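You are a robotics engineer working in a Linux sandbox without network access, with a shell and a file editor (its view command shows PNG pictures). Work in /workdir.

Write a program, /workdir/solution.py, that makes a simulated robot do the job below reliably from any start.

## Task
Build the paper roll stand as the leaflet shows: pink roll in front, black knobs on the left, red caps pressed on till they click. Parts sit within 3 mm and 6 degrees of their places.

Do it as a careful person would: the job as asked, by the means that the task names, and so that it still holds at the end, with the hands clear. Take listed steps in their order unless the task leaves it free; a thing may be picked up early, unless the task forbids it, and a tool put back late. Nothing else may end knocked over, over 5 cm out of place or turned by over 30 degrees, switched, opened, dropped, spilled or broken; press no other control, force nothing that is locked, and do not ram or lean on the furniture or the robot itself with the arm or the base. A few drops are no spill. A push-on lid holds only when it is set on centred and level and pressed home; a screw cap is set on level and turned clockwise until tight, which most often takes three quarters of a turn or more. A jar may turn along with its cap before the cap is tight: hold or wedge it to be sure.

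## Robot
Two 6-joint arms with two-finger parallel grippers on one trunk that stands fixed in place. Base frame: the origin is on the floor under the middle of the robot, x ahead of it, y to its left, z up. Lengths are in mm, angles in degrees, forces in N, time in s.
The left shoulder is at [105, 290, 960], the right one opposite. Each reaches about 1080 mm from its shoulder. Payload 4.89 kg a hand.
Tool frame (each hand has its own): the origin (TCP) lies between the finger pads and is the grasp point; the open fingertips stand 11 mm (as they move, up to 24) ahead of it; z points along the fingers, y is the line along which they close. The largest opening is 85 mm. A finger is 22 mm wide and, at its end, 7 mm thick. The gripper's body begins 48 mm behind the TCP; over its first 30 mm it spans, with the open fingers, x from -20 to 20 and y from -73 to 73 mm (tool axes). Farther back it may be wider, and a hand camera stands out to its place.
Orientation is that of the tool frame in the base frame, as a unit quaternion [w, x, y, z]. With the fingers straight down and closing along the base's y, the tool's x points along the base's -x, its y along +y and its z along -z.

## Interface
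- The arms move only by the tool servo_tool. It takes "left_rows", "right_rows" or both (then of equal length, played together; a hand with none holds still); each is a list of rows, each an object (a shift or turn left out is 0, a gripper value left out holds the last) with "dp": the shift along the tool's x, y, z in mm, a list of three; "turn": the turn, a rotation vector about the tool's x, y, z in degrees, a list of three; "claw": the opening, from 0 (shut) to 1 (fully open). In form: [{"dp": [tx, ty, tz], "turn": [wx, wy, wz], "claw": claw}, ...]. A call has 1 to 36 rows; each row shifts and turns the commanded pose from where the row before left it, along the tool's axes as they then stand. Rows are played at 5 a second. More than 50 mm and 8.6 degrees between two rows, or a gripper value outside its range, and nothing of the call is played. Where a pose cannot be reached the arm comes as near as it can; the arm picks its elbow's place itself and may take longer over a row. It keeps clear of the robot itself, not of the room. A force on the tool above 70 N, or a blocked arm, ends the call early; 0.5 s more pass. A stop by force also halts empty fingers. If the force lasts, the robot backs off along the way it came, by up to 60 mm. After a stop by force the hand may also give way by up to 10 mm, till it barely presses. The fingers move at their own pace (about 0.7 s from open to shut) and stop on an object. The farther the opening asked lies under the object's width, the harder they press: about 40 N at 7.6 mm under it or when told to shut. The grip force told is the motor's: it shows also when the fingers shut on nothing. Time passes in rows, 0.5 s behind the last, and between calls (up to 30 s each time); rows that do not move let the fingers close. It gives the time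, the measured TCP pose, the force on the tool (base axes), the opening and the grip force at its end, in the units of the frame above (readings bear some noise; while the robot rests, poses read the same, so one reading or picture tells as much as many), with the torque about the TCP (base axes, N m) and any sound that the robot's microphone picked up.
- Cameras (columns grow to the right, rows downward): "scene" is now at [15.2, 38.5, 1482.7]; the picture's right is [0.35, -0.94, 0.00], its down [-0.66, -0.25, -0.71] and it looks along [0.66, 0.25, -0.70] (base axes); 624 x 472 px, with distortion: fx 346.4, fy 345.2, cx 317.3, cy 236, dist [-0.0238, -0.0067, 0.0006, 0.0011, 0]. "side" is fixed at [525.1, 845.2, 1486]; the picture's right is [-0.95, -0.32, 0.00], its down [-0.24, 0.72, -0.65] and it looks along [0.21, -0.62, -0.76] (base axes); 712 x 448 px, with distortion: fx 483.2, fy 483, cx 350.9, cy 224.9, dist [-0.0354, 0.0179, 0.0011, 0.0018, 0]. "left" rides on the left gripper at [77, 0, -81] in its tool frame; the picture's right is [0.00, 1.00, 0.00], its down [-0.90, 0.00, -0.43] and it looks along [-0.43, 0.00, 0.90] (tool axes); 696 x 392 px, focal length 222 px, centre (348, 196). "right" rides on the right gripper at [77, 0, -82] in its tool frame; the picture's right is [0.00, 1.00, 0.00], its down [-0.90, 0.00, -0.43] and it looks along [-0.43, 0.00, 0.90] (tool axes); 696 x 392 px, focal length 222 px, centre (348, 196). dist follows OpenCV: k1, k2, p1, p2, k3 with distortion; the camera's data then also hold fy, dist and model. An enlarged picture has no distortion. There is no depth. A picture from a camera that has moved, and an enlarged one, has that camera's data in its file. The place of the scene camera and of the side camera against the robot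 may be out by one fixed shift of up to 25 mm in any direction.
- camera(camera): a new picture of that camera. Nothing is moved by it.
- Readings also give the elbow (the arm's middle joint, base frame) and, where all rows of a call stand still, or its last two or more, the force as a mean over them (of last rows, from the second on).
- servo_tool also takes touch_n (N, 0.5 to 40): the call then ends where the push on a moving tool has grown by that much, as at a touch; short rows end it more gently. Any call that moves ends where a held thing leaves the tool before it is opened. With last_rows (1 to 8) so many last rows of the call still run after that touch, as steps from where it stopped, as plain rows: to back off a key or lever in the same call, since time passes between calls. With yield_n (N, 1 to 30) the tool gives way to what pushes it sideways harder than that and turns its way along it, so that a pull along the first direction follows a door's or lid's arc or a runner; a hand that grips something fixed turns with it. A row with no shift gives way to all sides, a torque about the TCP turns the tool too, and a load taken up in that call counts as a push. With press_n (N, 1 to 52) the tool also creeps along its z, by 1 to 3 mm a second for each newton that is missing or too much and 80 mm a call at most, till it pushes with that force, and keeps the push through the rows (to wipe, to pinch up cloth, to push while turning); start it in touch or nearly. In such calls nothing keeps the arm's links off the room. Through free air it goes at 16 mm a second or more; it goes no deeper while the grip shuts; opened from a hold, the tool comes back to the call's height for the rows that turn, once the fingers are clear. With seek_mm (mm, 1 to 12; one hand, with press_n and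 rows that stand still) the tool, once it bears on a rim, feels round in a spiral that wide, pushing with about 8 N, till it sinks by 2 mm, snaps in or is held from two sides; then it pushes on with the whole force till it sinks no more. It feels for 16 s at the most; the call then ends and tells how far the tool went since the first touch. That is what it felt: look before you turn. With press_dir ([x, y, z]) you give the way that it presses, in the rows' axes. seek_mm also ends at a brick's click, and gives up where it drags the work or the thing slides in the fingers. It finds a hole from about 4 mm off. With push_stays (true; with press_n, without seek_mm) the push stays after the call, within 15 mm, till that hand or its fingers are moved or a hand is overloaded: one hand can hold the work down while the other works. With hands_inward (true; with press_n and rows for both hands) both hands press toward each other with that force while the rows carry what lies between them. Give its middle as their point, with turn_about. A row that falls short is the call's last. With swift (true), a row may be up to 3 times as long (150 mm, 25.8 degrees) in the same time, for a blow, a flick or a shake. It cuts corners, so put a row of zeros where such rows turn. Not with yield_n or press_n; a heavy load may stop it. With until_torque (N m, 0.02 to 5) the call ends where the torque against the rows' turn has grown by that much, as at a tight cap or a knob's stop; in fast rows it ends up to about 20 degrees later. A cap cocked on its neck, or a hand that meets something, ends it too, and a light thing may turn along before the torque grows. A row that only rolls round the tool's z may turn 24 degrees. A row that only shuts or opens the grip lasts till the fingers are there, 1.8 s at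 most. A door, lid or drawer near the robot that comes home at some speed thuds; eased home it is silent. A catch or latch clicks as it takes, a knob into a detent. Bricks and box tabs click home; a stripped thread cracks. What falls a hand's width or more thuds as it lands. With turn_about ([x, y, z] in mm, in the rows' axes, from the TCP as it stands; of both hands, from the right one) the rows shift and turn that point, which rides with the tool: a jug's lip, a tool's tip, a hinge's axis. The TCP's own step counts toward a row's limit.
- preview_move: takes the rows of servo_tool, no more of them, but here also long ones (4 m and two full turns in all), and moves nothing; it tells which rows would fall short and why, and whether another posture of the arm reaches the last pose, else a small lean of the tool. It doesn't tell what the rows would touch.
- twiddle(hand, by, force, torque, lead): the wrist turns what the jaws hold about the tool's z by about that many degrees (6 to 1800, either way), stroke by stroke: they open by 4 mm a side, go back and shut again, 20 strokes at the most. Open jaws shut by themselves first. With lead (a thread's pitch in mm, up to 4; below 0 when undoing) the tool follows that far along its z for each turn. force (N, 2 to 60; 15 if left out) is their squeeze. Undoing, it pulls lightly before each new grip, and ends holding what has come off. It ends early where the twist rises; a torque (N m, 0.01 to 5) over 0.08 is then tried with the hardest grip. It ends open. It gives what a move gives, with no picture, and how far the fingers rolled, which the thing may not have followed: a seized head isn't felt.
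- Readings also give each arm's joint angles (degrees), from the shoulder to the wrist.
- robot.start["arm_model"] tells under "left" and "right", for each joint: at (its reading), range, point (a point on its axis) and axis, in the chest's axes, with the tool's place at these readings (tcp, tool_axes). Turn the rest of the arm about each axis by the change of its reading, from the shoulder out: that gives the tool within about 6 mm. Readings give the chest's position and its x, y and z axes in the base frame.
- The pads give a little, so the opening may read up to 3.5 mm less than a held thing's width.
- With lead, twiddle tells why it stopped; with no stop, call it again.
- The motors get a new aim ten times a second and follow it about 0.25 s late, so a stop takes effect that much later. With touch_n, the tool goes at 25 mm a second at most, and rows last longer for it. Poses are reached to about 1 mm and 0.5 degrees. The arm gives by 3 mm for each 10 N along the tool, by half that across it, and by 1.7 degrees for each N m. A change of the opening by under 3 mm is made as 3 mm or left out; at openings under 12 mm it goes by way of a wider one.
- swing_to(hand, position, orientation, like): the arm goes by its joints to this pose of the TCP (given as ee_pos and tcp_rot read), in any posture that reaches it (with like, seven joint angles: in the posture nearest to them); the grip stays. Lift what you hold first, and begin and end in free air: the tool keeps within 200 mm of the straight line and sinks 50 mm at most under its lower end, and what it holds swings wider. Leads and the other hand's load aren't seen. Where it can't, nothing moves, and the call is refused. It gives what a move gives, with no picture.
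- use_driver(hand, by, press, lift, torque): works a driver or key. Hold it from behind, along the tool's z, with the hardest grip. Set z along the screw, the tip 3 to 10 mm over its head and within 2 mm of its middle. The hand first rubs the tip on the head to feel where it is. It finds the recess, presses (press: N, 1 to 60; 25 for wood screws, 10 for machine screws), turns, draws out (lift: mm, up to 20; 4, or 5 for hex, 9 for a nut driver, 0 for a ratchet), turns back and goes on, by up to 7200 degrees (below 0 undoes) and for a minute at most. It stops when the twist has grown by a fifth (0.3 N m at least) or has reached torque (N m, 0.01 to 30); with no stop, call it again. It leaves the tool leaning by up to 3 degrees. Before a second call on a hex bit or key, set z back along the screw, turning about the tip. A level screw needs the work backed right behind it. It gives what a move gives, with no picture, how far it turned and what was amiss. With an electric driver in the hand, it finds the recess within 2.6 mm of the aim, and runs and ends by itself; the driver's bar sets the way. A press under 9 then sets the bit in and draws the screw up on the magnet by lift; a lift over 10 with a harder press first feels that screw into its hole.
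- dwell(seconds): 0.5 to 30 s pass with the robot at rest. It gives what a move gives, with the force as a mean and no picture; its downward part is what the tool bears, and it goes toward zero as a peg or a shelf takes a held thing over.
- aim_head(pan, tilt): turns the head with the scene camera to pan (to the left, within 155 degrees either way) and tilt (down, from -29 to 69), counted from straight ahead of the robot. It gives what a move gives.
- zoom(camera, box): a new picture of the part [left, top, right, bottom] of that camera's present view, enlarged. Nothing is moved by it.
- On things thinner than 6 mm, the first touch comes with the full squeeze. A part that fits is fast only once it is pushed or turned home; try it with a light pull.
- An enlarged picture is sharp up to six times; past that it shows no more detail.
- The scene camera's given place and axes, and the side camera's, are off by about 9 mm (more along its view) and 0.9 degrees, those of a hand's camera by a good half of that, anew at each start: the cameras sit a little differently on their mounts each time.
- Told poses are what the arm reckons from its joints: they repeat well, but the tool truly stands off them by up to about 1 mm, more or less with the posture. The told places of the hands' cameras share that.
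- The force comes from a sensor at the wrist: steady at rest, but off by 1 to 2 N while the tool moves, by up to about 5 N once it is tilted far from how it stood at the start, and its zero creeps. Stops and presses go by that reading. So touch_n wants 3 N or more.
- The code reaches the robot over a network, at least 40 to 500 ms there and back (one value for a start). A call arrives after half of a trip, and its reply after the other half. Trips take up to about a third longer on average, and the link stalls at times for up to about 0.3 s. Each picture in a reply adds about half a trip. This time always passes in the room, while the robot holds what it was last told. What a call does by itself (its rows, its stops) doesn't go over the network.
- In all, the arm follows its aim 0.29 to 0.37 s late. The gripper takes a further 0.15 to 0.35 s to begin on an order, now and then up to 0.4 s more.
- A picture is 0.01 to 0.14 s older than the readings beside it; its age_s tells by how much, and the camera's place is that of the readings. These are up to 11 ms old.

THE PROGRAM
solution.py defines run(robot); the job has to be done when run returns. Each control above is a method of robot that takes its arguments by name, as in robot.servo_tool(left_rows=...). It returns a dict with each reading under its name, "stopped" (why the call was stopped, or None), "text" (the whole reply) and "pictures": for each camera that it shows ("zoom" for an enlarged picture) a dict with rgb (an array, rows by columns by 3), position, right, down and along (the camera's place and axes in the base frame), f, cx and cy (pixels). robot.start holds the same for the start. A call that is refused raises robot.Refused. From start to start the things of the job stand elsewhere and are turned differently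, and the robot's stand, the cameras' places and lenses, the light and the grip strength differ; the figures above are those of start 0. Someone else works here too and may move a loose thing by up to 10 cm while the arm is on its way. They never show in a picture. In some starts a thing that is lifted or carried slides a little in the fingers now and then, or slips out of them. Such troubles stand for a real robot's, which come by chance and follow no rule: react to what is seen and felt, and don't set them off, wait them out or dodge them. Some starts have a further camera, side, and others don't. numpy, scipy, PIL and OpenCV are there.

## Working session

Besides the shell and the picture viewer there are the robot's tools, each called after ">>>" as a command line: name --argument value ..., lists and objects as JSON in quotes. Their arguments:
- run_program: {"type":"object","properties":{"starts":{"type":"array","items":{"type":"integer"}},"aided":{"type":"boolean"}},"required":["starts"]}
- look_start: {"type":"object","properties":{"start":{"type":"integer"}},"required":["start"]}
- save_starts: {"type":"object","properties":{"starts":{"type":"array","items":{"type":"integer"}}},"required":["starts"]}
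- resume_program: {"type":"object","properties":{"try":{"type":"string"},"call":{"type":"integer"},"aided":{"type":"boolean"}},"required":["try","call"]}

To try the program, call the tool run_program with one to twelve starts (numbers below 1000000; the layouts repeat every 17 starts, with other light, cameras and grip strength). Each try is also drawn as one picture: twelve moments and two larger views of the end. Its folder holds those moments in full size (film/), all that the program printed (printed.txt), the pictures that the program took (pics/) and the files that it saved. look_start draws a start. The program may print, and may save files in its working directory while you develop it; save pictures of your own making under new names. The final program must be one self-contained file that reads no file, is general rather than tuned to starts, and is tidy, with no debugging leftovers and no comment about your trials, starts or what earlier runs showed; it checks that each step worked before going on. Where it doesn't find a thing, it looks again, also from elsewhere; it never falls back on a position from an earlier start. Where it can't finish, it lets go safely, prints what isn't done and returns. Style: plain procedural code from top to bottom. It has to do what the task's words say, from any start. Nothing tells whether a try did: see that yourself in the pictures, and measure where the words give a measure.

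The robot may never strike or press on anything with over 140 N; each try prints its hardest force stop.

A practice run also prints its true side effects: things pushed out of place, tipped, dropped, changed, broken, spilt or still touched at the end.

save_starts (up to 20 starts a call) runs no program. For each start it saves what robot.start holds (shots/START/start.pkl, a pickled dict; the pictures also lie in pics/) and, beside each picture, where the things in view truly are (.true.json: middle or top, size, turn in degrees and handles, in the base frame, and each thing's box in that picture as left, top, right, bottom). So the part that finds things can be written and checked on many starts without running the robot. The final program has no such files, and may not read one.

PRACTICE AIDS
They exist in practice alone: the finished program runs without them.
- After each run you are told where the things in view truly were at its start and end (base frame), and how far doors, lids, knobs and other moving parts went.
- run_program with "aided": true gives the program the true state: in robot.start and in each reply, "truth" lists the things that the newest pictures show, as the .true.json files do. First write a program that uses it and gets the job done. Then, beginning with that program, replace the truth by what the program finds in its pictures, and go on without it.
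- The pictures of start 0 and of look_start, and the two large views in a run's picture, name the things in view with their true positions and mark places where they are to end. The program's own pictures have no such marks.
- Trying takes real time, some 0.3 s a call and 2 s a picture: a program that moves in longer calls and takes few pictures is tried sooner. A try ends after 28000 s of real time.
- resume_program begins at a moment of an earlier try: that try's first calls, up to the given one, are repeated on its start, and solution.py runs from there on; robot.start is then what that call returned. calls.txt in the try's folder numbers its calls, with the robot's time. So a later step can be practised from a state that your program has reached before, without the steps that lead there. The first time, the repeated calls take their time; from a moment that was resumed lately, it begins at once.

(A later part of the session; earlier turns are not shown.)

```bash
cd /workdir && cat src/e_looking.py; sed -n 1,200p src/f_handling.py
```

```text
# ---------------------------------------------------------------- keeping track of the parts

NAMES = {'base': ['base'], 'bar': ['bar 1', 'bar 2'], 'pink': ['pink roll'], 'side': ['side 1', 'side 2'],
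         'brown': ['brown roll'], 'spindle': ['spindle 1', 'spindle 2'], 'cap': ['cap 1', 'cap 2']}
ROLLS = NAMES['pink'] + NAMES['brown']
KIND = {name: kind for kind, names in NAMES.items() for name in names}
FACE = np.array([[(middle + x, -100, z) for x in range(-26, 27, 2) for z in range(13, 22)]  # the label and its flanks
                 for middle in (0, -66, 66)], float)


def pose_of(name):
    return W['parts'][name]['T']


def middle_of(name):
    return apply(pose_of(name), np.mean(BOUNDS[KIND[name]], 0))


def set_stand(T):
    """Enters a new pose of the base; the parts that are built in go along."""
    change = T @ inv(pose_of('base'))
    for name in ['base', *W['built']]:
        W['parts'][name]['T'] = change @ pose_of(name)


def set_table(height):
    """Enters a better height of the table; what lies loose on it goes along."""
    change = shift(0, 0, height - W['table'])
    for name in W['parts'].keys() - {'base', *W['built'], *W['left']['load'], *W['right']['load']}:
        W['parts'][name]['T'] = change @ pose_of(name)
    W.update({'table': height, 'table frame': change @ W['table frame']})


def looking_down(hand, target, lean, swing):
    """The tool pointing down, leaning out toward the target and swung about its own axis."""
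    out = unit((target - shoulder(hand)) * [1, 1, 0])
    return turn(np.cross(Z, out), -lean) @ turn(Z, swing) @ frame([0, 0, 0], -Z, np.cross(Z, out))


def view_pose(hand, target, height, aside, points):
    """A free pose of the hand whose camera looks down at the target from about that height and sees the points."""
    best, least = None, np.inf
    for lift, lean, swing in itertools.product((0, 50, 110), (0, 12, 25, 38), (0, -35, 35, -70, 70, -100, 100)):
        T = looking_down(hand, target, lean, aside + swing)
        sight = T[:3, :3] @ unit([-0.25, 0, 1])
        T[:3, 3] = target - sight * (height + lift) / -sight[2] - T[:3, :3] @ MOUNT[:3, 3]
        unseen = 0 if points is None else hidden(planned_view(hand, T), points, None).mean()
        if unseen < least and spare_reach(hand, T) > 10 and clearance(hand, T, 85, W[hand]['load']) > 20:
            best, least = T, unseen
    if best is None:
        raise Trouble(f'the {hand} hand has no place to look from')
    return best


def look_from_above(hand, target, height, aside=0.0, points=None):
    travel(hand, view_pose(hand, np.asarray(target, float), height, aside, points), 85)
    return snap(hand, points)


def track(name, views, freedom=ON_TABLE, far=15, angle=6, axes=None):
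    """Corrects a part's pose from the views; gives how well it fits, 0 if it is not seen near where it was."""
    kind = KIND[name]
    axes = shift(middle_of(name)) if axes is None else axes
    T, agree = fit_widely(kind, pose_of(name), views, freedom, [name], axes, far, angle)
    log('track', name, (inv(pose_of(name)) @ T)[:3, 3], rotvec(inv(pose_of(name)) @ T), agree, 'view', views[0].get('id'))  # DEV
    if agree < GOOD_FIT[kind]:
        return 0
    W['parts'][name]['T'] = T
    return agree


def track_stand(view):
    """Corrects the pose of the stand from a view, seeking farther if it is in doubt; false if it is not seen.

    The ends of the grooves can pass for the edge of the board, so the fit also starts from both sides of that.
    What tilt the view shows is the camera's: 'levelled' gets the camera's pose that goes with the level stand.
    """
    stand, seen, best = pose_of('base'), None, 0.0
    for y, far, angle in ((0, 0, 0), (12, 0, 0), (-12, 0, 0), (0, 15, 6), (0, 120, 36)):
        if best > (0.7 if far else 0.95):
            break
        T = fit_widely('stand', stand @ shift(0, y, 0), [view], ON_TABLE, None, stand, far, angle)[0]
        T, agree = fit('stand', T, [view], ANY_WAY, None, T, (2.5, 1.5, 1, 1))
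        log('stand', (inv(stand) @ T)[:3, 3], rotvec(inv(stand) @ T), agree, 'view', view.get('id'))  # DEV
        if agree > best + 0.05 and T[2, 2] > np.cos(np.radians(1.5)) and abs(T[2, 3] - W['table']) < 4:
            seen, best = T, agree
    if best < 0.58:
        return False
    pivot = np.clip(apply(inv(seen), view['tool'][:3, 3]), [-95, -75, 0], [95, 75, 50])
    set_stand(shift(apply(seen, pivot)) @ turn(Z, heading(seen[:, 0])) @ shift(-pivot))
    set_table((W['table'] + pose_of('base')[2, 3]) / 2)
    view['levelled'] = pose_of('base') @ inv(seen) @ view['T']
    return True


def find_stand(hand):
    """Looks at the stand from above, from more places if need be; gives the view that shows it."""
    for x, y, height, aside in ((0, 0, 250, 0), (0, -80, 330, 40), (0, -80, 330, -40), (90, 0, 330, 0), (-90, 0, 330, 0)):
        view = look_from_above(hand, pose_of('base')[:3, 3] + W['table frame'][:3, :3] @ [x, y, 40], height, aside)
        if track_stand(view):
            return view
    raise Trouble('the stand was not found')


def hover(hand, tool, opening=None):
    """Goes to the pose that tool() gives over the stand, and makes sure there that the stand is where it was."""
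    for _ in range(4):
        stand = pose_of('base')
        travel(hand, tool(), opening)
        view = snap(hand)
        if not track_stand(view):
            if W[hand]['load']:
                break
            find_stand(hand)
        elif apart(stand, pose_of('base'))[0] < 5:
            return view
    raise Trouble('the stand is not where it was')


def track_in_hand(hand, name, views, freedom=IN_PINCH):
    """Measures how a part lies between the fingers."""
    arm, kind = W[hand], KIND[name]
    T, agree = fit_widely(kind, pose_of(name), views, freedom, [name], arm['T'], 18, 21)
    if kind == 'bar':  # it is seen edge on, so a slide counts only if it shows clearly
        as_gripped = fit(kind, pose_of(name), views, FIXED, [name], reaches=(1.5,))
        log('   as gripped', as_gripped[1], 'full', agree)  # DEV
        T, agree = as_gripped if as_gripped[1] > agree - 0.3 else (T, agree)
    change = inv(arm['T']) @ T @ inv(arm['load'][name])
    log('in hand', name, change[:3, 3], rotvec(change), agree, 'view', views[0].get('id'))  # DEV
    if agree < GOOD_FIT[kind]:
        raise Trouble(f'{name} is not seen as it should lie in the fingers')
    for held in arm['load']:
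        arm['load'][held] = change @ arm['load'][held]
        W['parts'][held]['T'] = arm['T'] @ arm['load'][held]


def kit_points():
    """Points on all the parts, in the table's frame."""
    return np.vstack([apply(inv(W['table frame']) @ pose_of(name), SKIN[kind]) for name, kind in KIND.items()])


def mark_neighbours():
    """Whatever stands beside the kit begins some way off it, and beyond any part that has strayed there."""
    (low, high), x = W['extent'], kit_points()[:, 0]
    right, left = shift(max(high[0] + 70, x.max() + 15), 0, 0), shift(min(low[0] - 120, x.min() - 15), 0, 0) @ turn(Z, 180)
    for name, T in (('things on the right', right), ('things on the left', left)):
        W['parts'][name] = {'kind': 'neighbours', 'T': W['table frame'] @ T}


def mark_surroundings():
    """Keeps the hands off the rests, the leaflet behind the base and whatever stands beside the kit."""
    parts, table = W['parts'], W['table frame']
    for rest, names in (('rest', NAMES['spindle']), ('cradle', ROLLS)):
        middle = np.mean([middle_of(name) for name in names], 0)
        parts[rest] = {'kind': rest, 'T': shift(*middle[:2], W['table']) @ turn(Z, heading(pose_of(names[0])[:, 0]))}
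    parts['leaflet'] = {'kind': 'leaflet', 'T': table @ shift(0, 140, 0)}
    points = kit_points()
    low, high = W['extent'] = points.min(0), points.max(0)
    W['hull'] = ConvexHull(apply(table, np.vstack([points, (low[0], 120, 0), (high[0], 120, 0)]))[:, :2]).equations
    mark_neighbours()


def label_pose(hand, T, height):
    """A free pose of the hand whose camera sees the front face of a base at T; None if there is none."""
    face = apply(T, FACE.reshape(-1, 3)[::8])
    out = unit((face.mean(0) - shoulder(hand)) * [1, 1, 0])
    for slope, back, lean, swing in itertools.product((0.7, 0.45), (40, 120, 200), (0, 15, 30), (0, -45, 45, -90, 90)):
        tool = looking_down(hand, face.mean(0), lean, swing)
        tool[:3, 3] = face.mean(0) + height * (Z - slope * T[:3, 1]) - back * out - tool[:3, :3] @ MOUNT[:3, 3]
        if (unit(apply(tool, MOUNT[:3, 3]) - face.mean(0)) @ -T[:3, 1] > 0.3 and spare_reach(hand, tool) > 10
                and hidden(planned_view(hand, tool), face, ['base']).mean() < 0.05 and clearance(hand, tool, 85) > 20):
            return tool
    return None


def label_brightness(hand, T, height):
    """How much brighter the middle of the front face of a base at T is than its flanks; None if it cannot be seen."""
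    tool = label_pose(hand, T, height)
    if tool is None:
        return None
    travel(hand, tool, 85)
    view = snap(hand, apply(T, FACE.reshape(-1, 3)))
    blue = sample(view, view['image'], project(view, apply(T, FACE))[0])[..., 2] / W[hand]['white'][2]
    log('label', np.percentile(blue[0], 70), np.median(blue[1]), np.median(blue[2]), 'view', view.get('id'))  # DEV
    return np.percentile(blue[0], 70) - min(np.median(blue[1]), np.median(blue[2]))


def find_front(hand):
    """Turns the base's frame so that the face with the label is its front."""
    faces = sorted((pose_of('base') @ turn(Z, a) for a in (0, 180)), key=lambda T: T[:3, 1] @ (shoulder(hand) - T[:3, 3]))
    for height in (230, 290, 190):
        blank = []
        for k, T in enumerate(faces):
            mark = label_brightness(hand, T, height) if T[:3, 1] @ W['table frame'][:3, 1] > -0.85 else None
            if mark is not None and mark > 0.15:
                return set_stand(T)
            blank += [k] * int(mark is not None and mark < 0.07)
        if len(blank) == 1:
            return set_stand(faces[1 - blank[0]])
    raise Trouble('the label on the base was not found')


def find_base_roughly():
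    """The base as the head camera shows it, turning the head if need be."""
    picture = W['robot'].start['pictures']['scene']
    for pan in (None, 0, 40, -40, 80, -80):
        if pan is not None:
            call('aim_head', pan=pan, tilt=42)
            picture = call('camera', camera='scene')['pictures']['scene']
        view = make_view(picture)
        view['white'] = table_white([view])
        if search('base', [view], spots_round([450, 0], 900, 6), 0.5):
            return W['parts'].pop('base')['T']
    raise Trouble('the base was not found')


def table_frame(base):
    """At the base, square to it, with y away from the robot."""
    away = heading(base[:3, 3])
    return shift(*base[:2, 3], W['table']) @ turn(Z, away + wrap(heading(base[:3, 0]) - away, 90) - 90)


def spots_in_front(middle, radius):
    """Points of the table round the middle, as far back as the foot of the leaflet."""
    spots = spots_round(middle, radius, 3)
    return spots[apply(inv(W['table frame']), spots)[:, 1] < 165]


def park(hand):
    """Takes a hand out to its own side, clear of the other arm's way to the kit."""
    side = np.sign(shoulder(hand)[1])
    bearing = side * heading(W['table frame'][:3, 3] - shoulder(hand))
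    travel(hand, shift(shoulder(hand)) @ turn(Z, side * max(0, bearing + 35)) @ frame([400, 0, 160], -Z, Y), 85)


def take_over(hand):
    """Gets the other hand out of the way, and lets this one's camera see the colour of the table."""
    park(other(hand))
    if 'white' not in W[hand]:
        W[hand]['white'] = table_white([look_from_above(hand, apply(W['table frame'], [0, -40, 0]), 280)])


def survey():
    """Finds the whole kit with the hand that is nearer to it."""
    rough = find_base_roughly()
    hand = min(HANDS, key=lambda h: norm(rough[:3, 3] - shoulder(h)))
    table = W['table frame'] = table_frame(rough)
    park(other(hand))
    for h in HANDS:
        for _ in range(3):
            if calibrate_camera(h):
                break
            slide(h, shift(-40, 0, 20) @ W[h]['aim'])
        else:
            raise Trouble(f'the {h} camera does not show the fingers')
    views = []
    for allowance, places in ((0, [(-340, -150, 220), (-190, -100, 230), (0, -100, 230), (170, -100, 230), (300, -130, 230)]),
                              (0.06, [(-130, -220, 260), (130, -220, 260)]),
                              (0.12, [(-260, -40, 280), (0, -30, 300), (260, -40, 280)])):
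        for place in places:
            travel(hand, drawn_in(hand, frame(apply(table, place), -Z, -table[:3, 0]), 20), 85)
            views.append(snap(hand))
        W[hand]['white'] = table_white(views)
        for name in [name for name in KIND if name not in W['parts']]:
            if search(name, views, spots_in_front(table[:3, 3], 520), GOOD_FIT[KIND[name]] - allowance) and name == 'base':
                W['parts']['base']['T'] = fit('base', pose_of('base'), views, ON_LEVEL)[0]
                W['table'] = pose_of('base')[2, 3]
                log('table', W['table'])  # DEV
        if all(name in W['parts'] for name in KIND):
            break
    else:
        raise Trouble('not found: ' + ', '.join(name for name in KIND if name not in W['parts']))
    for name in KIND:
        track(name, views, ON_LEVEL if 'roll' in name else ON_TABLE, far=0, angle=0)
    W['table frame'] = table_frame(pose_of('base'))
    mark_surroundings()
    find_front(hand)
    W['hands'] = hand, other(hand)


# ---------------------------------------------------------------- gripping, seating and dragging

SPINDLE_GRIP = 60  # from the knob
PROBES = {'side': (0,), 'bar': (0, 2, -2, 4, -4, 6, -6)}  # shifts along the stand at which a part is tried


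def pinch(width, pad_middle, z, y, cost):
    """A grip (the tool's pose in the part's frame) both ways round, by a spot 12 mm behind the fingertips."""
    origin = np.array(pad_middle, float) - unit(z) * (fingertip(width) - 12)
    return [(frame(origin, z, s * np.array(y, float)), cost) for s in BOTH]


def leaning(angle, toward):
    """Downward, leaning by that angle toward a level direction."""
    return np.sin(np.radians(angle)) * np.array(toward, float) - np.cos(np.radians(angle)) * Z


def side_grips():
    return [grip for lean in (0, -12, 12, -24, 24, -36, 36) for y in (0, -12, 12) for z, cost in ((76, 0), (84, 2))
            for grip in pinch(20, (0, y, z), leaning(lean, Y), X, abs(lean) / 8 + abs(y) / 6 + cost)]


def post_grips():
    """Grips on a side's middle post, at a slant, so that it can be taken lying and set down standing."""
    grips = []
    for s, lean in itertools.product(BOTH, (45, 35, 55, 25, 10, -5, -20, -35)):
        z = leaning(90 - lean, -s * X)
        tip = np.array([s * (11 * abs(z[2]) - 8.5), 0, 71.5 + 11 * abs(z[0])])
        grips += pinch(POST, tip - 12 * z, z, Y, 3 + abs(lean - 45) / 15)
    return grips


def bar_grips():
    return [grip for lean in (0, -15, 15, -30, 30) for x in (0, -20, 20, -40, 40, -55, 55, -75, 75)
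            for grip in pinch(12, (x, 0, 16.5 + abs(lean) / 9), leaning(lean, X), Y, abs(lean) / 6 + abs(x) / 12)]


def end_grips(angle, end, leans=(0, -15, 15, -30, 30, -42, 42)):
    """Grips near one end of a bar that lies rolled over by that angle; the leans count outward."""
    width, height = (22, 7.5) if angle % 180 else (12, 5.5)
    return [(shift(0, 0, 11) @ turn(X, -angle) @ G, cost + extra) for lean in leans for x, extra in ((45, 0), (58, 0), (95, 6))
            for G, cost in pinch(width, (end * x, 0, height + abs(lean) / 8), leaning(lean, -end * X), Y, abs(lean) / 6)]


def roll_grips():
    """Grips near the middle, then some at the ends for a roll that lies awkwardly."""
    ways = [*itertools.product((0, -10, 10, -20, 20), (0, -12, 12, -24, 24, -36, 36), (0, -20, 20), (4, 7)),
            *itertools.product((0, -20, 20), (0, -24, 24, -45, 45), (-52, 52), [4])]
    return [(turn(X, swing) @ G, cost + abs(swing) / 5 + (height - 4) / 1.5) for swing, lean, x, height in ways
            for G, cost in pinch(52, (x, 0, height * np.cos(np.radians(lean))), leaning(lean, X), Y,
                                 abs(lean) / 8 + x * x / 200)]


def spindle_grips(any_way=False):
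    """Grips on the shaft that let the camera sight along it from behind the knob, or any that can move it."""
    ways = list(itertools.product((0, -15, 15, -30, 30), (23, 19, 30) + (0, -15, -30) * any_way, [SPINDLE_GRIP], (4, 7)))
    ways += list(itertools.product((0, -25, 25), (0, -25, 25), (16, 110, 160), [5])) * any_way
    return [(turn(X, swing) @ G, cost + abs(swing) / 5 + (height - 4) / 2) for swing, lean, x, height in ways
            for G, cost in pinch(16, (x, 0, height), leaning(lean, X), Y, abs(lean - 23) / 6 + abs(x - SPINDLE_GRIP) / 8)
            if any_way or G[0, 0] < 0]


def cap_grips(any_way=False):
    """Grips at a slant, so that a cap can be taken standing and pressed on, or any that can move it."""
    tips = [(40, 10.6, -8.4, 0), (30, 9, -9.5, 1.5), (50, 11.9, -7.1, 1.5), (50, 11.9, -4.4, 5), (60, 13, -5.5, 6)]
    grips = []
    for slant, x, depth, cost in tips + [(90, 11, -9, 6), (130, 10.1, -4.4, 6)] * any_way:
        z = leaning(90 - slant, -X)
        grips += [(G, cost + 3 * (G[2, 0] < 0)) for G, cost in pinch(26, [x, 0, depth] - 12 * z, z, Y, cost)]
    return grips + [(turn(X, s * 20) @ shift(0, 0, 5) @ G, cost + 6) for s in BOTH for G, cost in grips[-4:-2] * any_way]


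def holds(name):
    """All the grips by which a part can be moved."""
    if KIND[name] == 'bar':
        return bar_grips() + [grip for angle in range(0, 360, 90) for end in BOTH for grip in end_grips(angle, end)]
    if KIND[name] == 'side':
        return side_grips() + post_grips()
    return roll_grips() if name in ROLLS else (cap_grips if KIND[name] == 'cap' else spindle_grips)(True)


def jaws(name, G):
    """The width of a part in a grip, and how much farther the fingers may open there."""
    if KIND[name] == 'side' and abs(G[1, 1]) > 0.7:
        return POST, 4
    return 22 if KIND[name] == 'bar' and abs(G[2, 1]) > 0.7 else WIDTH[KIND[name]], 12


def reach_cost(hand, T, lift=45):
    """What it costs to work at T and just above it; infinite if that is out of reach."""
    spare, roll = posture(hand, T)[:2]
    spare = min(spare, posture(hand, shift(0, 0, lift) @ T)[0])
    if spare < 8 or abs(roll) > 160:
        return np.inf
    return max(0, 35 - spare) / 8 + max(0, abs(roll) - 100) / 20 + abs(roll) / 200


def on_table(name):
    """Whether a part lies on the table with all its length."""
    points = apply(pose_of(name), SKIN[KIND[name]])
    return points[:, 2].min() < W['table'] + 4 and (name not in ROLLS or pose_of(name)[2, 3] < W['table'] + 29)


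def same_poses(name, T=None):
    """The poses to grip a part from that leave it as it lies; a round part gets its z upward."""
    T = pose_of(name) if T is None else T
    if KIND[name] in ('side', 'bar'):
        return [T]
    if abs(T[2, 0]) > 0.7:
        return [T @ turn(X, a) for a in range(0, 360, 20)]
    across = np.cross(Z, T[:3, 0])
    return [frame(T[:3, 3], np.cross(T[:3, 0], across), across)]


def choose_grip(hand, name, grips, goals=None, skip=(), spot=None):
    """The best way to take a part from where it lies, or from that spot, to one of the goals if any are given.

    Gives the cost, the grip, the part's pose to start from, the goal and the opening to come with, or else None.
    """
    starts, options = same_poses(name, spot), []
    for G, cost in grips:
        takes = [(reach_cost(hand, T @ G), T) for T in starts if (T @ G)[2, 2] < -0.3]
        takes = [take for take in takes if take[0] < np.inf]
        puts = [(reach_cost(hand, T @ G) + extra, T) for T, extra in goals] if takes and goals else []
        options += [(cost + a + b, G, start, goal) for a, start in takes
                    for b, goal in ([(a, start)] if goals is None else puts) if b < np.inf]
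    best, known = None, {}

    def room(T, opening):
        key = T.round(2).tobytes()
        if key not in known:
            known[key] = clearance(hand, T, opening, [name, *skip], 8)
        return known[key]

    for cost, G, start, goal in sorted(options, key=lambda option: option[0]):
        if best and cost > best[0]:
            break
        width, spare = jaws(name, G)
        taking = room(start @ G, width + 5)
        putting = room(goal @ G, width + 5) if taking > -1 else -1
        cost += 2 * (max(0, 3 - taking) + max(0, 2 - putting))
        if putting > -1 and (not best or cost < best[0]):
            best = cost, G, start, goal, width + min(spare, 5 + np.clip(taking - 1, 0, 6))
    if spot is None and len(grips) > 1: log('grip', name, len(options), *([best[0], best[1][:3, 3], 'z', (best[2] @ best[1])[:3, 2], 'room', room(best[2] @ best[1], 0), room(best[3] @ best[1], 0)] if best else ['none']))  # DEV
    return best


def raised(hand, T, height):
    return drawn_in(hand, shift(0, 0, height) @ T, 3)


def downward(hand):
    """Straight down, in the tool's axes."""
    return (-W[hand]['aim'][2, :3]).tolist()


def close_on(hand, width):
    set_fingers(hand, max(0, width - 9))
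    log('closed', W[hand]['opening'], 'F', W[hand]['force'], W['reply'][hand + '_grip_force'])  # DEV
    if not width - 4 < W[hand]['opening'] < width + 2:
        raise Trouble('the grip missed')


def let_go(hand, gap=6.0, height=50):
    """Opens the fingers a little and lifts them off."""
    arm = W[hand]
    set_fingers(hand, arm['opening'] + min([gap] + [jaws(name, inv(T))[1] + 1 for name, T in arm['load'].items()]))
    arm['load'] = {}
    slide(hand, raised(hand, arm['aim'], height), 15)


def able_hands(name, grips, goals, skip=()):
    return [hand for hand in W['hands'] if choose_grip(hand, name, grips, goals, skip)]


def can_be_taken(name):
    return bool(able_hands(name, holds(name), None, riders_of(name)))


def hand_for(name, grips, goals, skip=()):
    """A hand that can take a part to one of the goals, made ready for it."""
    hands = able_hands(name, grips, goals, skip)
    if not hands:
        W['lost'].append(name)
        raise Trouble(f'neither hand can take {name} where it is to go')
    take_over(hands[0])
    return hands[0]


def pick_up(hand, name, grips, goals, skip=(), riders=(), lift=40):
    """Takes a part, after a last look at it, with a grip that suits one of the goals; gives that goal's number."""
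    kind = KIND[name]
    choice = choose_grip(hand, name, grips, goals, [*skip, *riders])
    if choice is None:
        raise Trouble(f'{name} cannot be gripped where it lies')
    G, start, goal, opening = choice[1:]
    W['parts'][name]['T'] = start
    travel(hand, raised(hand, start @ G, 55), 60 if kind in ('side', 'bar', 'spindle') else 85)
    views = [snap(hand)]
    seen = track(name, views, ON_TABLE[:2] if abs(start[2, 0]) > 0.7 else ON_TABLE)
```

```bash
cd /workdir && sed -n 201,560p src/f_handling.py
```

```text
    grip = pose_of(name) @ G
    for rider in riders:
        W['parts'][rider]['T'] = pose_of(name) @ inv(start) @ pose_of(rider)
    moved = max(apart(start @ G, grip)) > (2.5 if kind == 'bar' and seen < 0.8 else 6)
    if moved or not seen or not colour_agrees(kind, pose_of(name), views, 0):
        W['lost'] += [name, *riders]
        raise Trouble(f'{name} is not where it was')
    slide(hand, drawn_in(hand, shift(42 * unit(Z - grip[2, 1] * grip[:3, 1])) @ grip, 3), opening=opening)
    if slide(hand, grip, 5, touch_n=6) and apart(W[hand]['T'], grip)[0] > 3:
        W['lost'] += [name, *riders]
        raise Trouble(f'the fingers met something on their way to {name}')
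    close_on(hand, jaws(name, G)[0])
    into_hand = inv(W[hand]['T'] @ shift(0, (inv(W[hand]['T']) @ grip)[1, 3], 0))
    W[hand].update({'load': {held: into_hand @ pose_of(held) for held in (name, *riders)},
                    'held width': W[hand]['opening'], 'taken from': pose_of(name)})
    if slide(hand, raised(hand, grip, lift), 10):
        raise Trouble(f'{name} could not be lifted')
    log('lifted', name, 'F', W[hand]['force'], W['reply'][hand + '_wrist_torque'])  # DEV
    return next(k for k, (T, _) in enumerate(goals) if T is goal)


def tool_for(hand, name, T):
    return T @ inv(W[hand]['load'][name])


def lay_down(hand, name, T):
    """Sets the held part down at T and lets go of it."""
    travel(hand, raised(hand, tool_for(hand, name, T), 42))
    try:
        track_in_hand(hand, name, [snap(hand)])
    except Trouble:
        W['lost'] += list(W[hand]['load'])
    slide(hand, tool_for(hand, name, shift(0, 0, 38 if name in W['lost'] else 8) @ T), 10)
    slide(hand, tool_for(hand, name, shift(0, 0, -5) @ T), 3, touch_n=4)
    if name not in W['lost'] and (pose_of(name) - T)[2, 3] > 4:  # the arm may give way after a touch
        slide(hand, tool_for(hand, name, shift(0, 0, 2) @ T), 3)
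    change, held = T @ inv(pose_of(name)), list(W[hand]['load'])
    poses = [change @ pose_of(n) for n in held]
    let_go(hand, 10, 60)
    for n, pose in zip(held, poses):
        W['parts'][n]['T'] = pose


def put_away(hand, name, T):
    """Lays the held part down at T and looks where it has come to rest."""
    lay_down(hand, name, T)
    set_fingers(hand, 85)
    if not track(name, [snap(hand)], far=25, angle=12):
        W['lost'].append(name)
        raise Trouble(f'{name} did not stay where it was laid')


def riders_of(name):
    """What goes along with a part: the spindle in a roll."""
    return [W['threaded'][name]] if name in W['threaded'] else []


def move_to_table(name, grips, spots):
    """Takes a part to one of the spots; gives that spot's number."""
    hand = hand_for(name, grips, spots, riders_of(name))
    k = pick_up(hand, name, grips, spots, riders=riders_of(name))
    put_away(hand, name, spots[k][0])
    return k


def outside(points):
    """How far each point lies outside the part of the table between the kit and the leaflet."""
    return np.maximum(0, (points[:, :2] @ W['hull'][:, :2].T + W['hull'][:, 2]).max(1))


def beyond_table(points):
    return outside(points).max()


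def centred(name, lie):
    return shift(-apply(lie, SKIN[KIND[name]]).mean(0) * [1, 1, 0]) @ lie


def free_spots(name, lie, hands=HANDS):
    """The roomiest poses on the table, near one of the hands, for a part that rests in the given way, with costs."""
    lie, group, spots = centred(name, lie), [name, *riders_of(name)], []
    points = np.vstack([apply(lie @ inv(pose_of(name)) @ pose_of(n), SKIN[KIND[n]][::7]) for n in group])
    for yaw in range(0, 360, 45):
        options = []
        for x, y in itertools.product(range(-360, 361, 40), range(-260, 101, 20)):
            T = W['table frame'] @ shift(x, y, 0) @ turn(Z, yaw)
            out, far = beyond_table(apply(T, points)), min(norm((T[:3, 3] - shoulder(hand))[:2]) for hand in hands)
            if out < 35 and beyond_table(T[None, :3, 3]) < 12 and far < 980:
                gap = gap_to_parts(apply(T, points), group, 80)
                cost = (80 - gap) / 8 + out / 5 + np.hypot(x, y) / 200 + max(0, far - 860) / 15
                options += [(T @ lie, cost)] * int(gap > 15)
        spots += sorted(options, key=lambda option: option[1])[:2]
    return spots


def board_spots(name, lie):
    """Free poses on the base board for a part that rests in the given way, with their costs."""
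    poses = [pose_of('base') @ shift(x, 0, 24) @ turn(Z, yaw) @ centred(name, lie)
             for x in (-25, 25) for yaw in range(0, 360, 30)]
    gaps = [gap_to_parts(apply(T, SKIN[KIND[name]]), [name, 'base'], 40) for T in poses]
    return [(T, (40 - gap) / 8) for T, gap in zip(poses, gaps) if gap > 8]


def serving(name, spots, hands, grips, goals, skip=()):
    """Those spots from which one of the hands can take a part on to a goal, with the cost of that added."""
    ways = [[way[0] for way in (choose_grip(hand, name, grips, goals, skip, T) for hand in hands) if way] for T, _ in spots]
    return [(T, cost + min(onward)) for (T, cost), onward in zip(spots, ways) if onward]


def top_presses(name):
    """Tool poses that rest the shut fingertips on top of a part, with their costs."""
    T, kind = pose_of(name), KIND[name]
    points, axes = apply(T, SKIN[kind]), shift(apply(T, CORE[kind][0])) @ turn(Z, heading(T[:, 0]))
    tips = np.array([(9.5 * a, 6 * b, fingertip(0)) for a in BOTH for b in BOTH])
    tools = []
    for x, y, lean, swing, yaw in itertools.product((0, -50, 50), (0, -4, 4), (0, -25, 25), (0, -15, 15), range(0, 360, 90)):
        spot = apply(axes, [x, y, 0])
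        under = points[norm((points - spot)[:, :2], axis=1) < 8]
        if len(under):
            G = axes @ turn(Y, lean) @ turn(X, swing) @ turn(Z, yaw) @ frame([0, 0, 0], -Z, Y)
            corners = apply(G, tips)
            lowest = corners[corners[:, 2] < corners[:, 2].min() + 0.5].mean(0)
            cost = abs(x) / 25 + abs(y) / 4 + abs(lean) / 12 + abs(swing) / 5
            tools.append((shift(np.r_[spot[:2], under[:, 2].max()] - lowest) @ G, cost))
    return sorted(tools, key=lambda tool: tool[1])


def ways_out(name):
    """Free shifts along the table after which a part can be gripped, best first."""
    start, ways = pose_of(name), []
    points = apply(start, SKIN[KIND[name]][::3])
    least = min(4, gap_to_parts(points, [name, 'leaflet']) - 1)
    for angle, end, length in itertools.product((0, -15, 15, -30, 30, -60, 60, 90), BOTH, (35, 70, 120, 190)):
        move = end * length * turn(Z, heading(start[:, 0]) + angle)[:3, 0]
        out = beyond_table((middle_of(name) + move)[None])
        if out < 12 and all(gap_to_parts(points + t * move, [name, 'leaflet'], 8) > least for t in np.arange(0.1, 1.05, 0.1)):
            grips = [choose_grip(hand, name, holds(name), spot=shift(move) @ start) for hand in HANDS]
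            costs = [grip[0] for grip in grips if grip]
            ways += [(min(costs) + length / 25 + abs(angle) / 15 + out / 4, move)] if costs else []
    return [move for _, move in sorted(ways, key=lambda way: way[0])]


def slide_free(name):
    """Draws a part that lies too close to others for a grip away from them, with the fingertips on its top."""
    for move, hand, (G, _) in itertools.product(ways_out(name)[:12], W['hands'], top_presses(name)):
        if all(reach_cost(hand, T) < np.inf and clearance(hand, T, 0, [name], 8) > 0.5
               for T in (shift(t * move) @ G for t in (0, 1, 0.5))):
            break
    else:
        raise Trouble(f'{name} cannot be got at')
    log('slide free', name, move, hand, G[:3, 3], G[:3, 2])  # DEV
    take_over(hand)
    travel(hand, shift(0, 0, 25) @ G, 0)
    W['lost'].append(name)
    slide(hand, shift(0, 0, -6) @ G, 3, touch_n=5)
    start = W[hand]['aim']
    play(hand, [start] * 4 + spaced(start, shift(move) @ start, 6), press_n=6, press_dir=downward(hand))
    log('   slid', W[hand]['force'])  # DEV
    W['parts'][name]['T'] = shift(move) @ pose_of(name)
    slide(hand, raised(hand, W[hand]['aim'], 60), 10)


def stand_up(name, grips, goals):
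    """Stands a fallen side up on the base board, after laying it there first if it lies awkwardly."""
    upright = serving(name, board_spots(name, np.eye(4)), W['hands'], grips, goals)
    if not able_hands(name, post_grips(), upright):
        flat = board_spots(name, shift(0, 0, 10) @ turn(Y, -90 * np.sign(pose_of(name)[2, 0])))
        move_to_table(name, post_grips(), serving(name, flat, W['hands'], post_grips(), upright))
    move_to_table(name, post_grips(), upright)


def meeting_poses(giver, end, angle, new_angle):
    """Poses of a bar between the hands, over the table if that can be.

    The face that is up looks toward the giver and the next one toward the taker; if both are the same,
    the giver's end points toward it.
    """
    side = np.sign(shoulder(giver)[1])
    T = turn(Z, 90 * side * end) @ turn(X, angle)
    if new_angle != angle:
        faces = frame([0, 0, 0], turn(X, -angle)[:3, 2], turn(X, -new_angle)[:3, 2])
        T = frame([0, 0, 0], Z + side * Y, Z - side * Y) @ inv(faces)
    middles = np.array(list(itertools.product((540, 620, 700, 780), (-110, 0, 110), [W['table'] + 230])))
    return [(shift(middle) @ turn(Z, yaw) @ T, abs(yaw) / 25 + beyond_table(middle[None]) / 25 + abs(middle[1]) / 200)
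            for middle in middles for yaw in (0, -25, 25)]


def hand_over(taker, name, meeting, G):
    """The other hand brings the part to the meeting pose, where the taker takes it with the grip G."""
    giver = other(taker)
    travel(giver, tool_for(giver, name, meeting))
    track_in_hand(giver, name, [snap(giver)])
    grip = pose_of(name) @ G
    travel(taker, grip @ shift(0, 0, -55), 45)
    if slide(taker, grip, 5, touch_n=6) and apart(W[taker]['T'], grip)[0] > 3:
        raise Trouble(f'the fingers met something on their way to {name}')
    close_on(taker, jaws(name, G)[0])
    W[taker].update({'load': {name: inv(G)}, 'held width': W[taker]['opening'], 'taken from': W[giver]['taken from']})
    W[giver]['load'] = {}
    set_fingers(giver, 45)
    slide(giver, W[giver]['aim'] @ shift(0, 0, -70))
    park(giver)


def turn_over(name, grips, goals):
    """Gives a fallen bar a quarter turn toward upright by passing it to the other hand, and back if need be."""
    angle = 90 * (round(np.degrees(np.arctan2(*pose_of(name)[2, 1:3])) / 90) % 4)
    new_angle = 0 if angle % 180 else 90
    for back, giver, end in itertools.product((False, True), W['hands'], BOTH):
        taker, giving = other(giver), end_grips(angle, end)
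        if not choose_grip(giver, name, giving):
            continue
        spots = free_spots(name, LIES['bar'][new_angle // 90][0], [giver if back else taker])
        spots = spots if new_angle else serving(name, spots, W['hands'], grips, goals)
        legs = [(taker, end_grips(new_angle, -end), spots)]
        if back:
            retaking = end_grips(new_angle, end, [42])
            meetings = serving(name, meeting_poses(taker, -end, new_angle, new_angle), [giver], retaking, spots)
            legs = [(taker, end_grips(new_angle, -end, [42]), meetings), (giver, retaking, spots)]
        meetings = serving(name, meeting_poses(giver, end, angle, new_angle), [taker], *legs[0][1:])
        if choose_grip(giver, name, giving, meetings):
            break
    else:
        W['lost'].append(name)
        raise Trouble(f'{name} cannot be turned over')
    take_over(taker)
    take_over(giver)
    place = meetings[pick_up(giver, name, giving, meetings)][0]
    for taker, taking, onward in legs:
        G, _, goal = choose_grip(taker, name, taking, onward, (), place)[1:4]
        hand_over(taker, name, place, G)
        place = goal
    W[taker]['taken from'] = place
    put_away(taker, name, place)


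def seat(hand, name, place, depth):
    """Lowers the held part by that depth into its place on the stand, feeling for the way in if need be."""
    def goal(height, along=0.0):
        return tool_for(hand, name, pose_of('base') @ shift(along, 0, height) @ place)

    def short():
        return (W[hand]['T'] - goal(0))[2, 3]

    for attempt in range(5):
        track_in_hand(hand, name, [hover(hand, lambda: goal(depth + 20))])
        slide(hand, goal(depth + 4), 10)
        for along in PROBES.get(KIND[name], (0, 2, -2)):
            if along:
                slide(hand, shift(0, 0, 4) @ W[hand]['T'])
                slide(hand, goal(short(), along), 3, touch_n=6)
            slide(hand, goal(-5, along), 3, touch_n=5)
            log('seat', name, along, (inv(place) @ inv(pose_of('base')) @ pose_of(name))[:3, 3], W[hand]['force'])  # DEV
            if short() < (6 if 'roll' in name else 2.5):
                return
        if attempt and KIND[name] == 'side':
            play(hand, [W[hand]['aim']] * 3, press_n=10, seek_mm=4, press_dir=downward(hand))
            log('seek', name, (inv(place) @ inv(pose_of('base')) @ pose_of(name))[:3, 3])  # DEV
            if short() < 2.5:
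                return
        slide(hand, shift(0, 0, depth + 20 - short()) @ W[hand]['T'], 8)
    W['lost'] += list(W[hand]['load'])
    raise Trouble(f'{name} does not go into its place')


def strike_off(*names):
    W['built'] = [name for name in W['built'] if name not in names]


def enter(name, place):
    """Notes that a part is built in."""
    W['parts'][name]['T'] = pose_of('base') @ place
    W['places'][name] = place
    strike_off(name)
    W['built'].append(name)


def on_stand(name):
    """A part's pose in the stand's frame."""
    return inv(pose_of('base')) @ pose_of(name)


def misfit(name, views):
    """Measures a built-in part; gives how far its worse end lies from its place, infinite if it is not seen."""
    place, kind = pose_of('base') @ W['places'][name], KIND[name]
    freedom = np.eye(6)[{'side': [2, 0, 1, 5, 4, 3], 'bar': [2, 4]}.get(kind, [0, 2, 1])]
    if not track(name, views, freedom, axes=place @ shift(np.mean(BOUNDS[kind], 0))):
        return np.inf
    ends = np.array(BOUNDS[kind])
    return norm(apply(pose_of(name), ends) - apply(place, ends), axis=1).max()


def inspect(hand, names, doubt=2.0):
    """The misfits of built-in parts, seen from two sides and, where that leaves a doubt, from more."""
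    views, corners = [], np.array(list(itertools.product((-115, 115), (-85, 85), (20, 105))))
    for x, y, aside in ((-70, -120, 0), (120, 0, 0), (-130, 10, -30), (70, -130, 30)):
        target = pose_of('base')[:3, 3] + W['table frame'][:3, :3] @ [x, y, 60]
        view = look_from_above(hand, target, 220, aside, apply(pose_of('base'), corners))
        if not track_stand(view):
            view = find_stand(hand)
        views.append((view, inv(pose_of('base')) @ view['levelled']))
        if len(views) > 1:
            misfits = [misfit(name, [dict(v, T=pose_of('base') @ T) for v, T in views]) for name in names]
            log('misfits', dict(zip(names, np.round(misfits, 1).tolist())))  # DEV
            if max(misfits) < doubt:
                break
    return misfits


def lies_at(name, place, within):
    """Whether a part lies that near to a place on the stand."""
    ends = np.array(BOUNDS[KIND[name]])
    return norm(apply(on_stand(name), ends) - apply(place, ends), axis=1).max() < within


def bring_in(kind, place, grips, depth):
    """Takes one of two like parts, a fallen one first, and lowers it into the place; gives it and its way round."""
    def urgency(name):
        if pose_of(name)[2, 2] > 0.99 and pose_of(name)[2, 3] < W['table'] + 5:
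            return 1 if able_hands(name, grips, goals) else 2, norm(middle_of(name) - goals[0][0][:3, 3])
        return 0 if can_be_taken(name) else 3, -middle_of(name)[2]

    goals = [(pose_of('base') @ place @ turn(Z, a), 0) for a in (0, 180)]
    name = min((name for name in NAMES[kind] if name not in W['built']), key=urgency)
    for _ in range(3):
        if able_hands(name, grips, goals):
            break
        if pose_of(name)[2, 2] < 0.8:
            (stand_up if kind == 'side' else turn_over)(name, grips, goals)
        else:
            move_to_table(name, holds(name), serving(name, free_spots(name, np.eye(4)), W['hands'], grips, goals))
    hand = hand_for(name, grips, goals)
    place = place @ turn(Z, 180 * pick_up(hand, name, grips, goals))
    seat(hand, name, place, depth)
    let_go(hand)
    return name, place


def build_in(kind, place, grips, depth):
    """Fills the place of a side or a bar, unless one has fallen right into it, and measures the result."""
    there = [(name, T) for name in NAMES[kind] for T in (place, place @ turn(Z, 180)) if lies_at(name, T, 3)]
    name, place = there[0] if there else bring_in(kind, place, grips, depth)
    enter(name, place)
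    if inspect(W['hands'][0], [name])[0] > 3:
        strike_off(name)
        W['lost'].append(name)
        raise Trouble(f'{name} does not sit in its place')
    enter(name, place)
```

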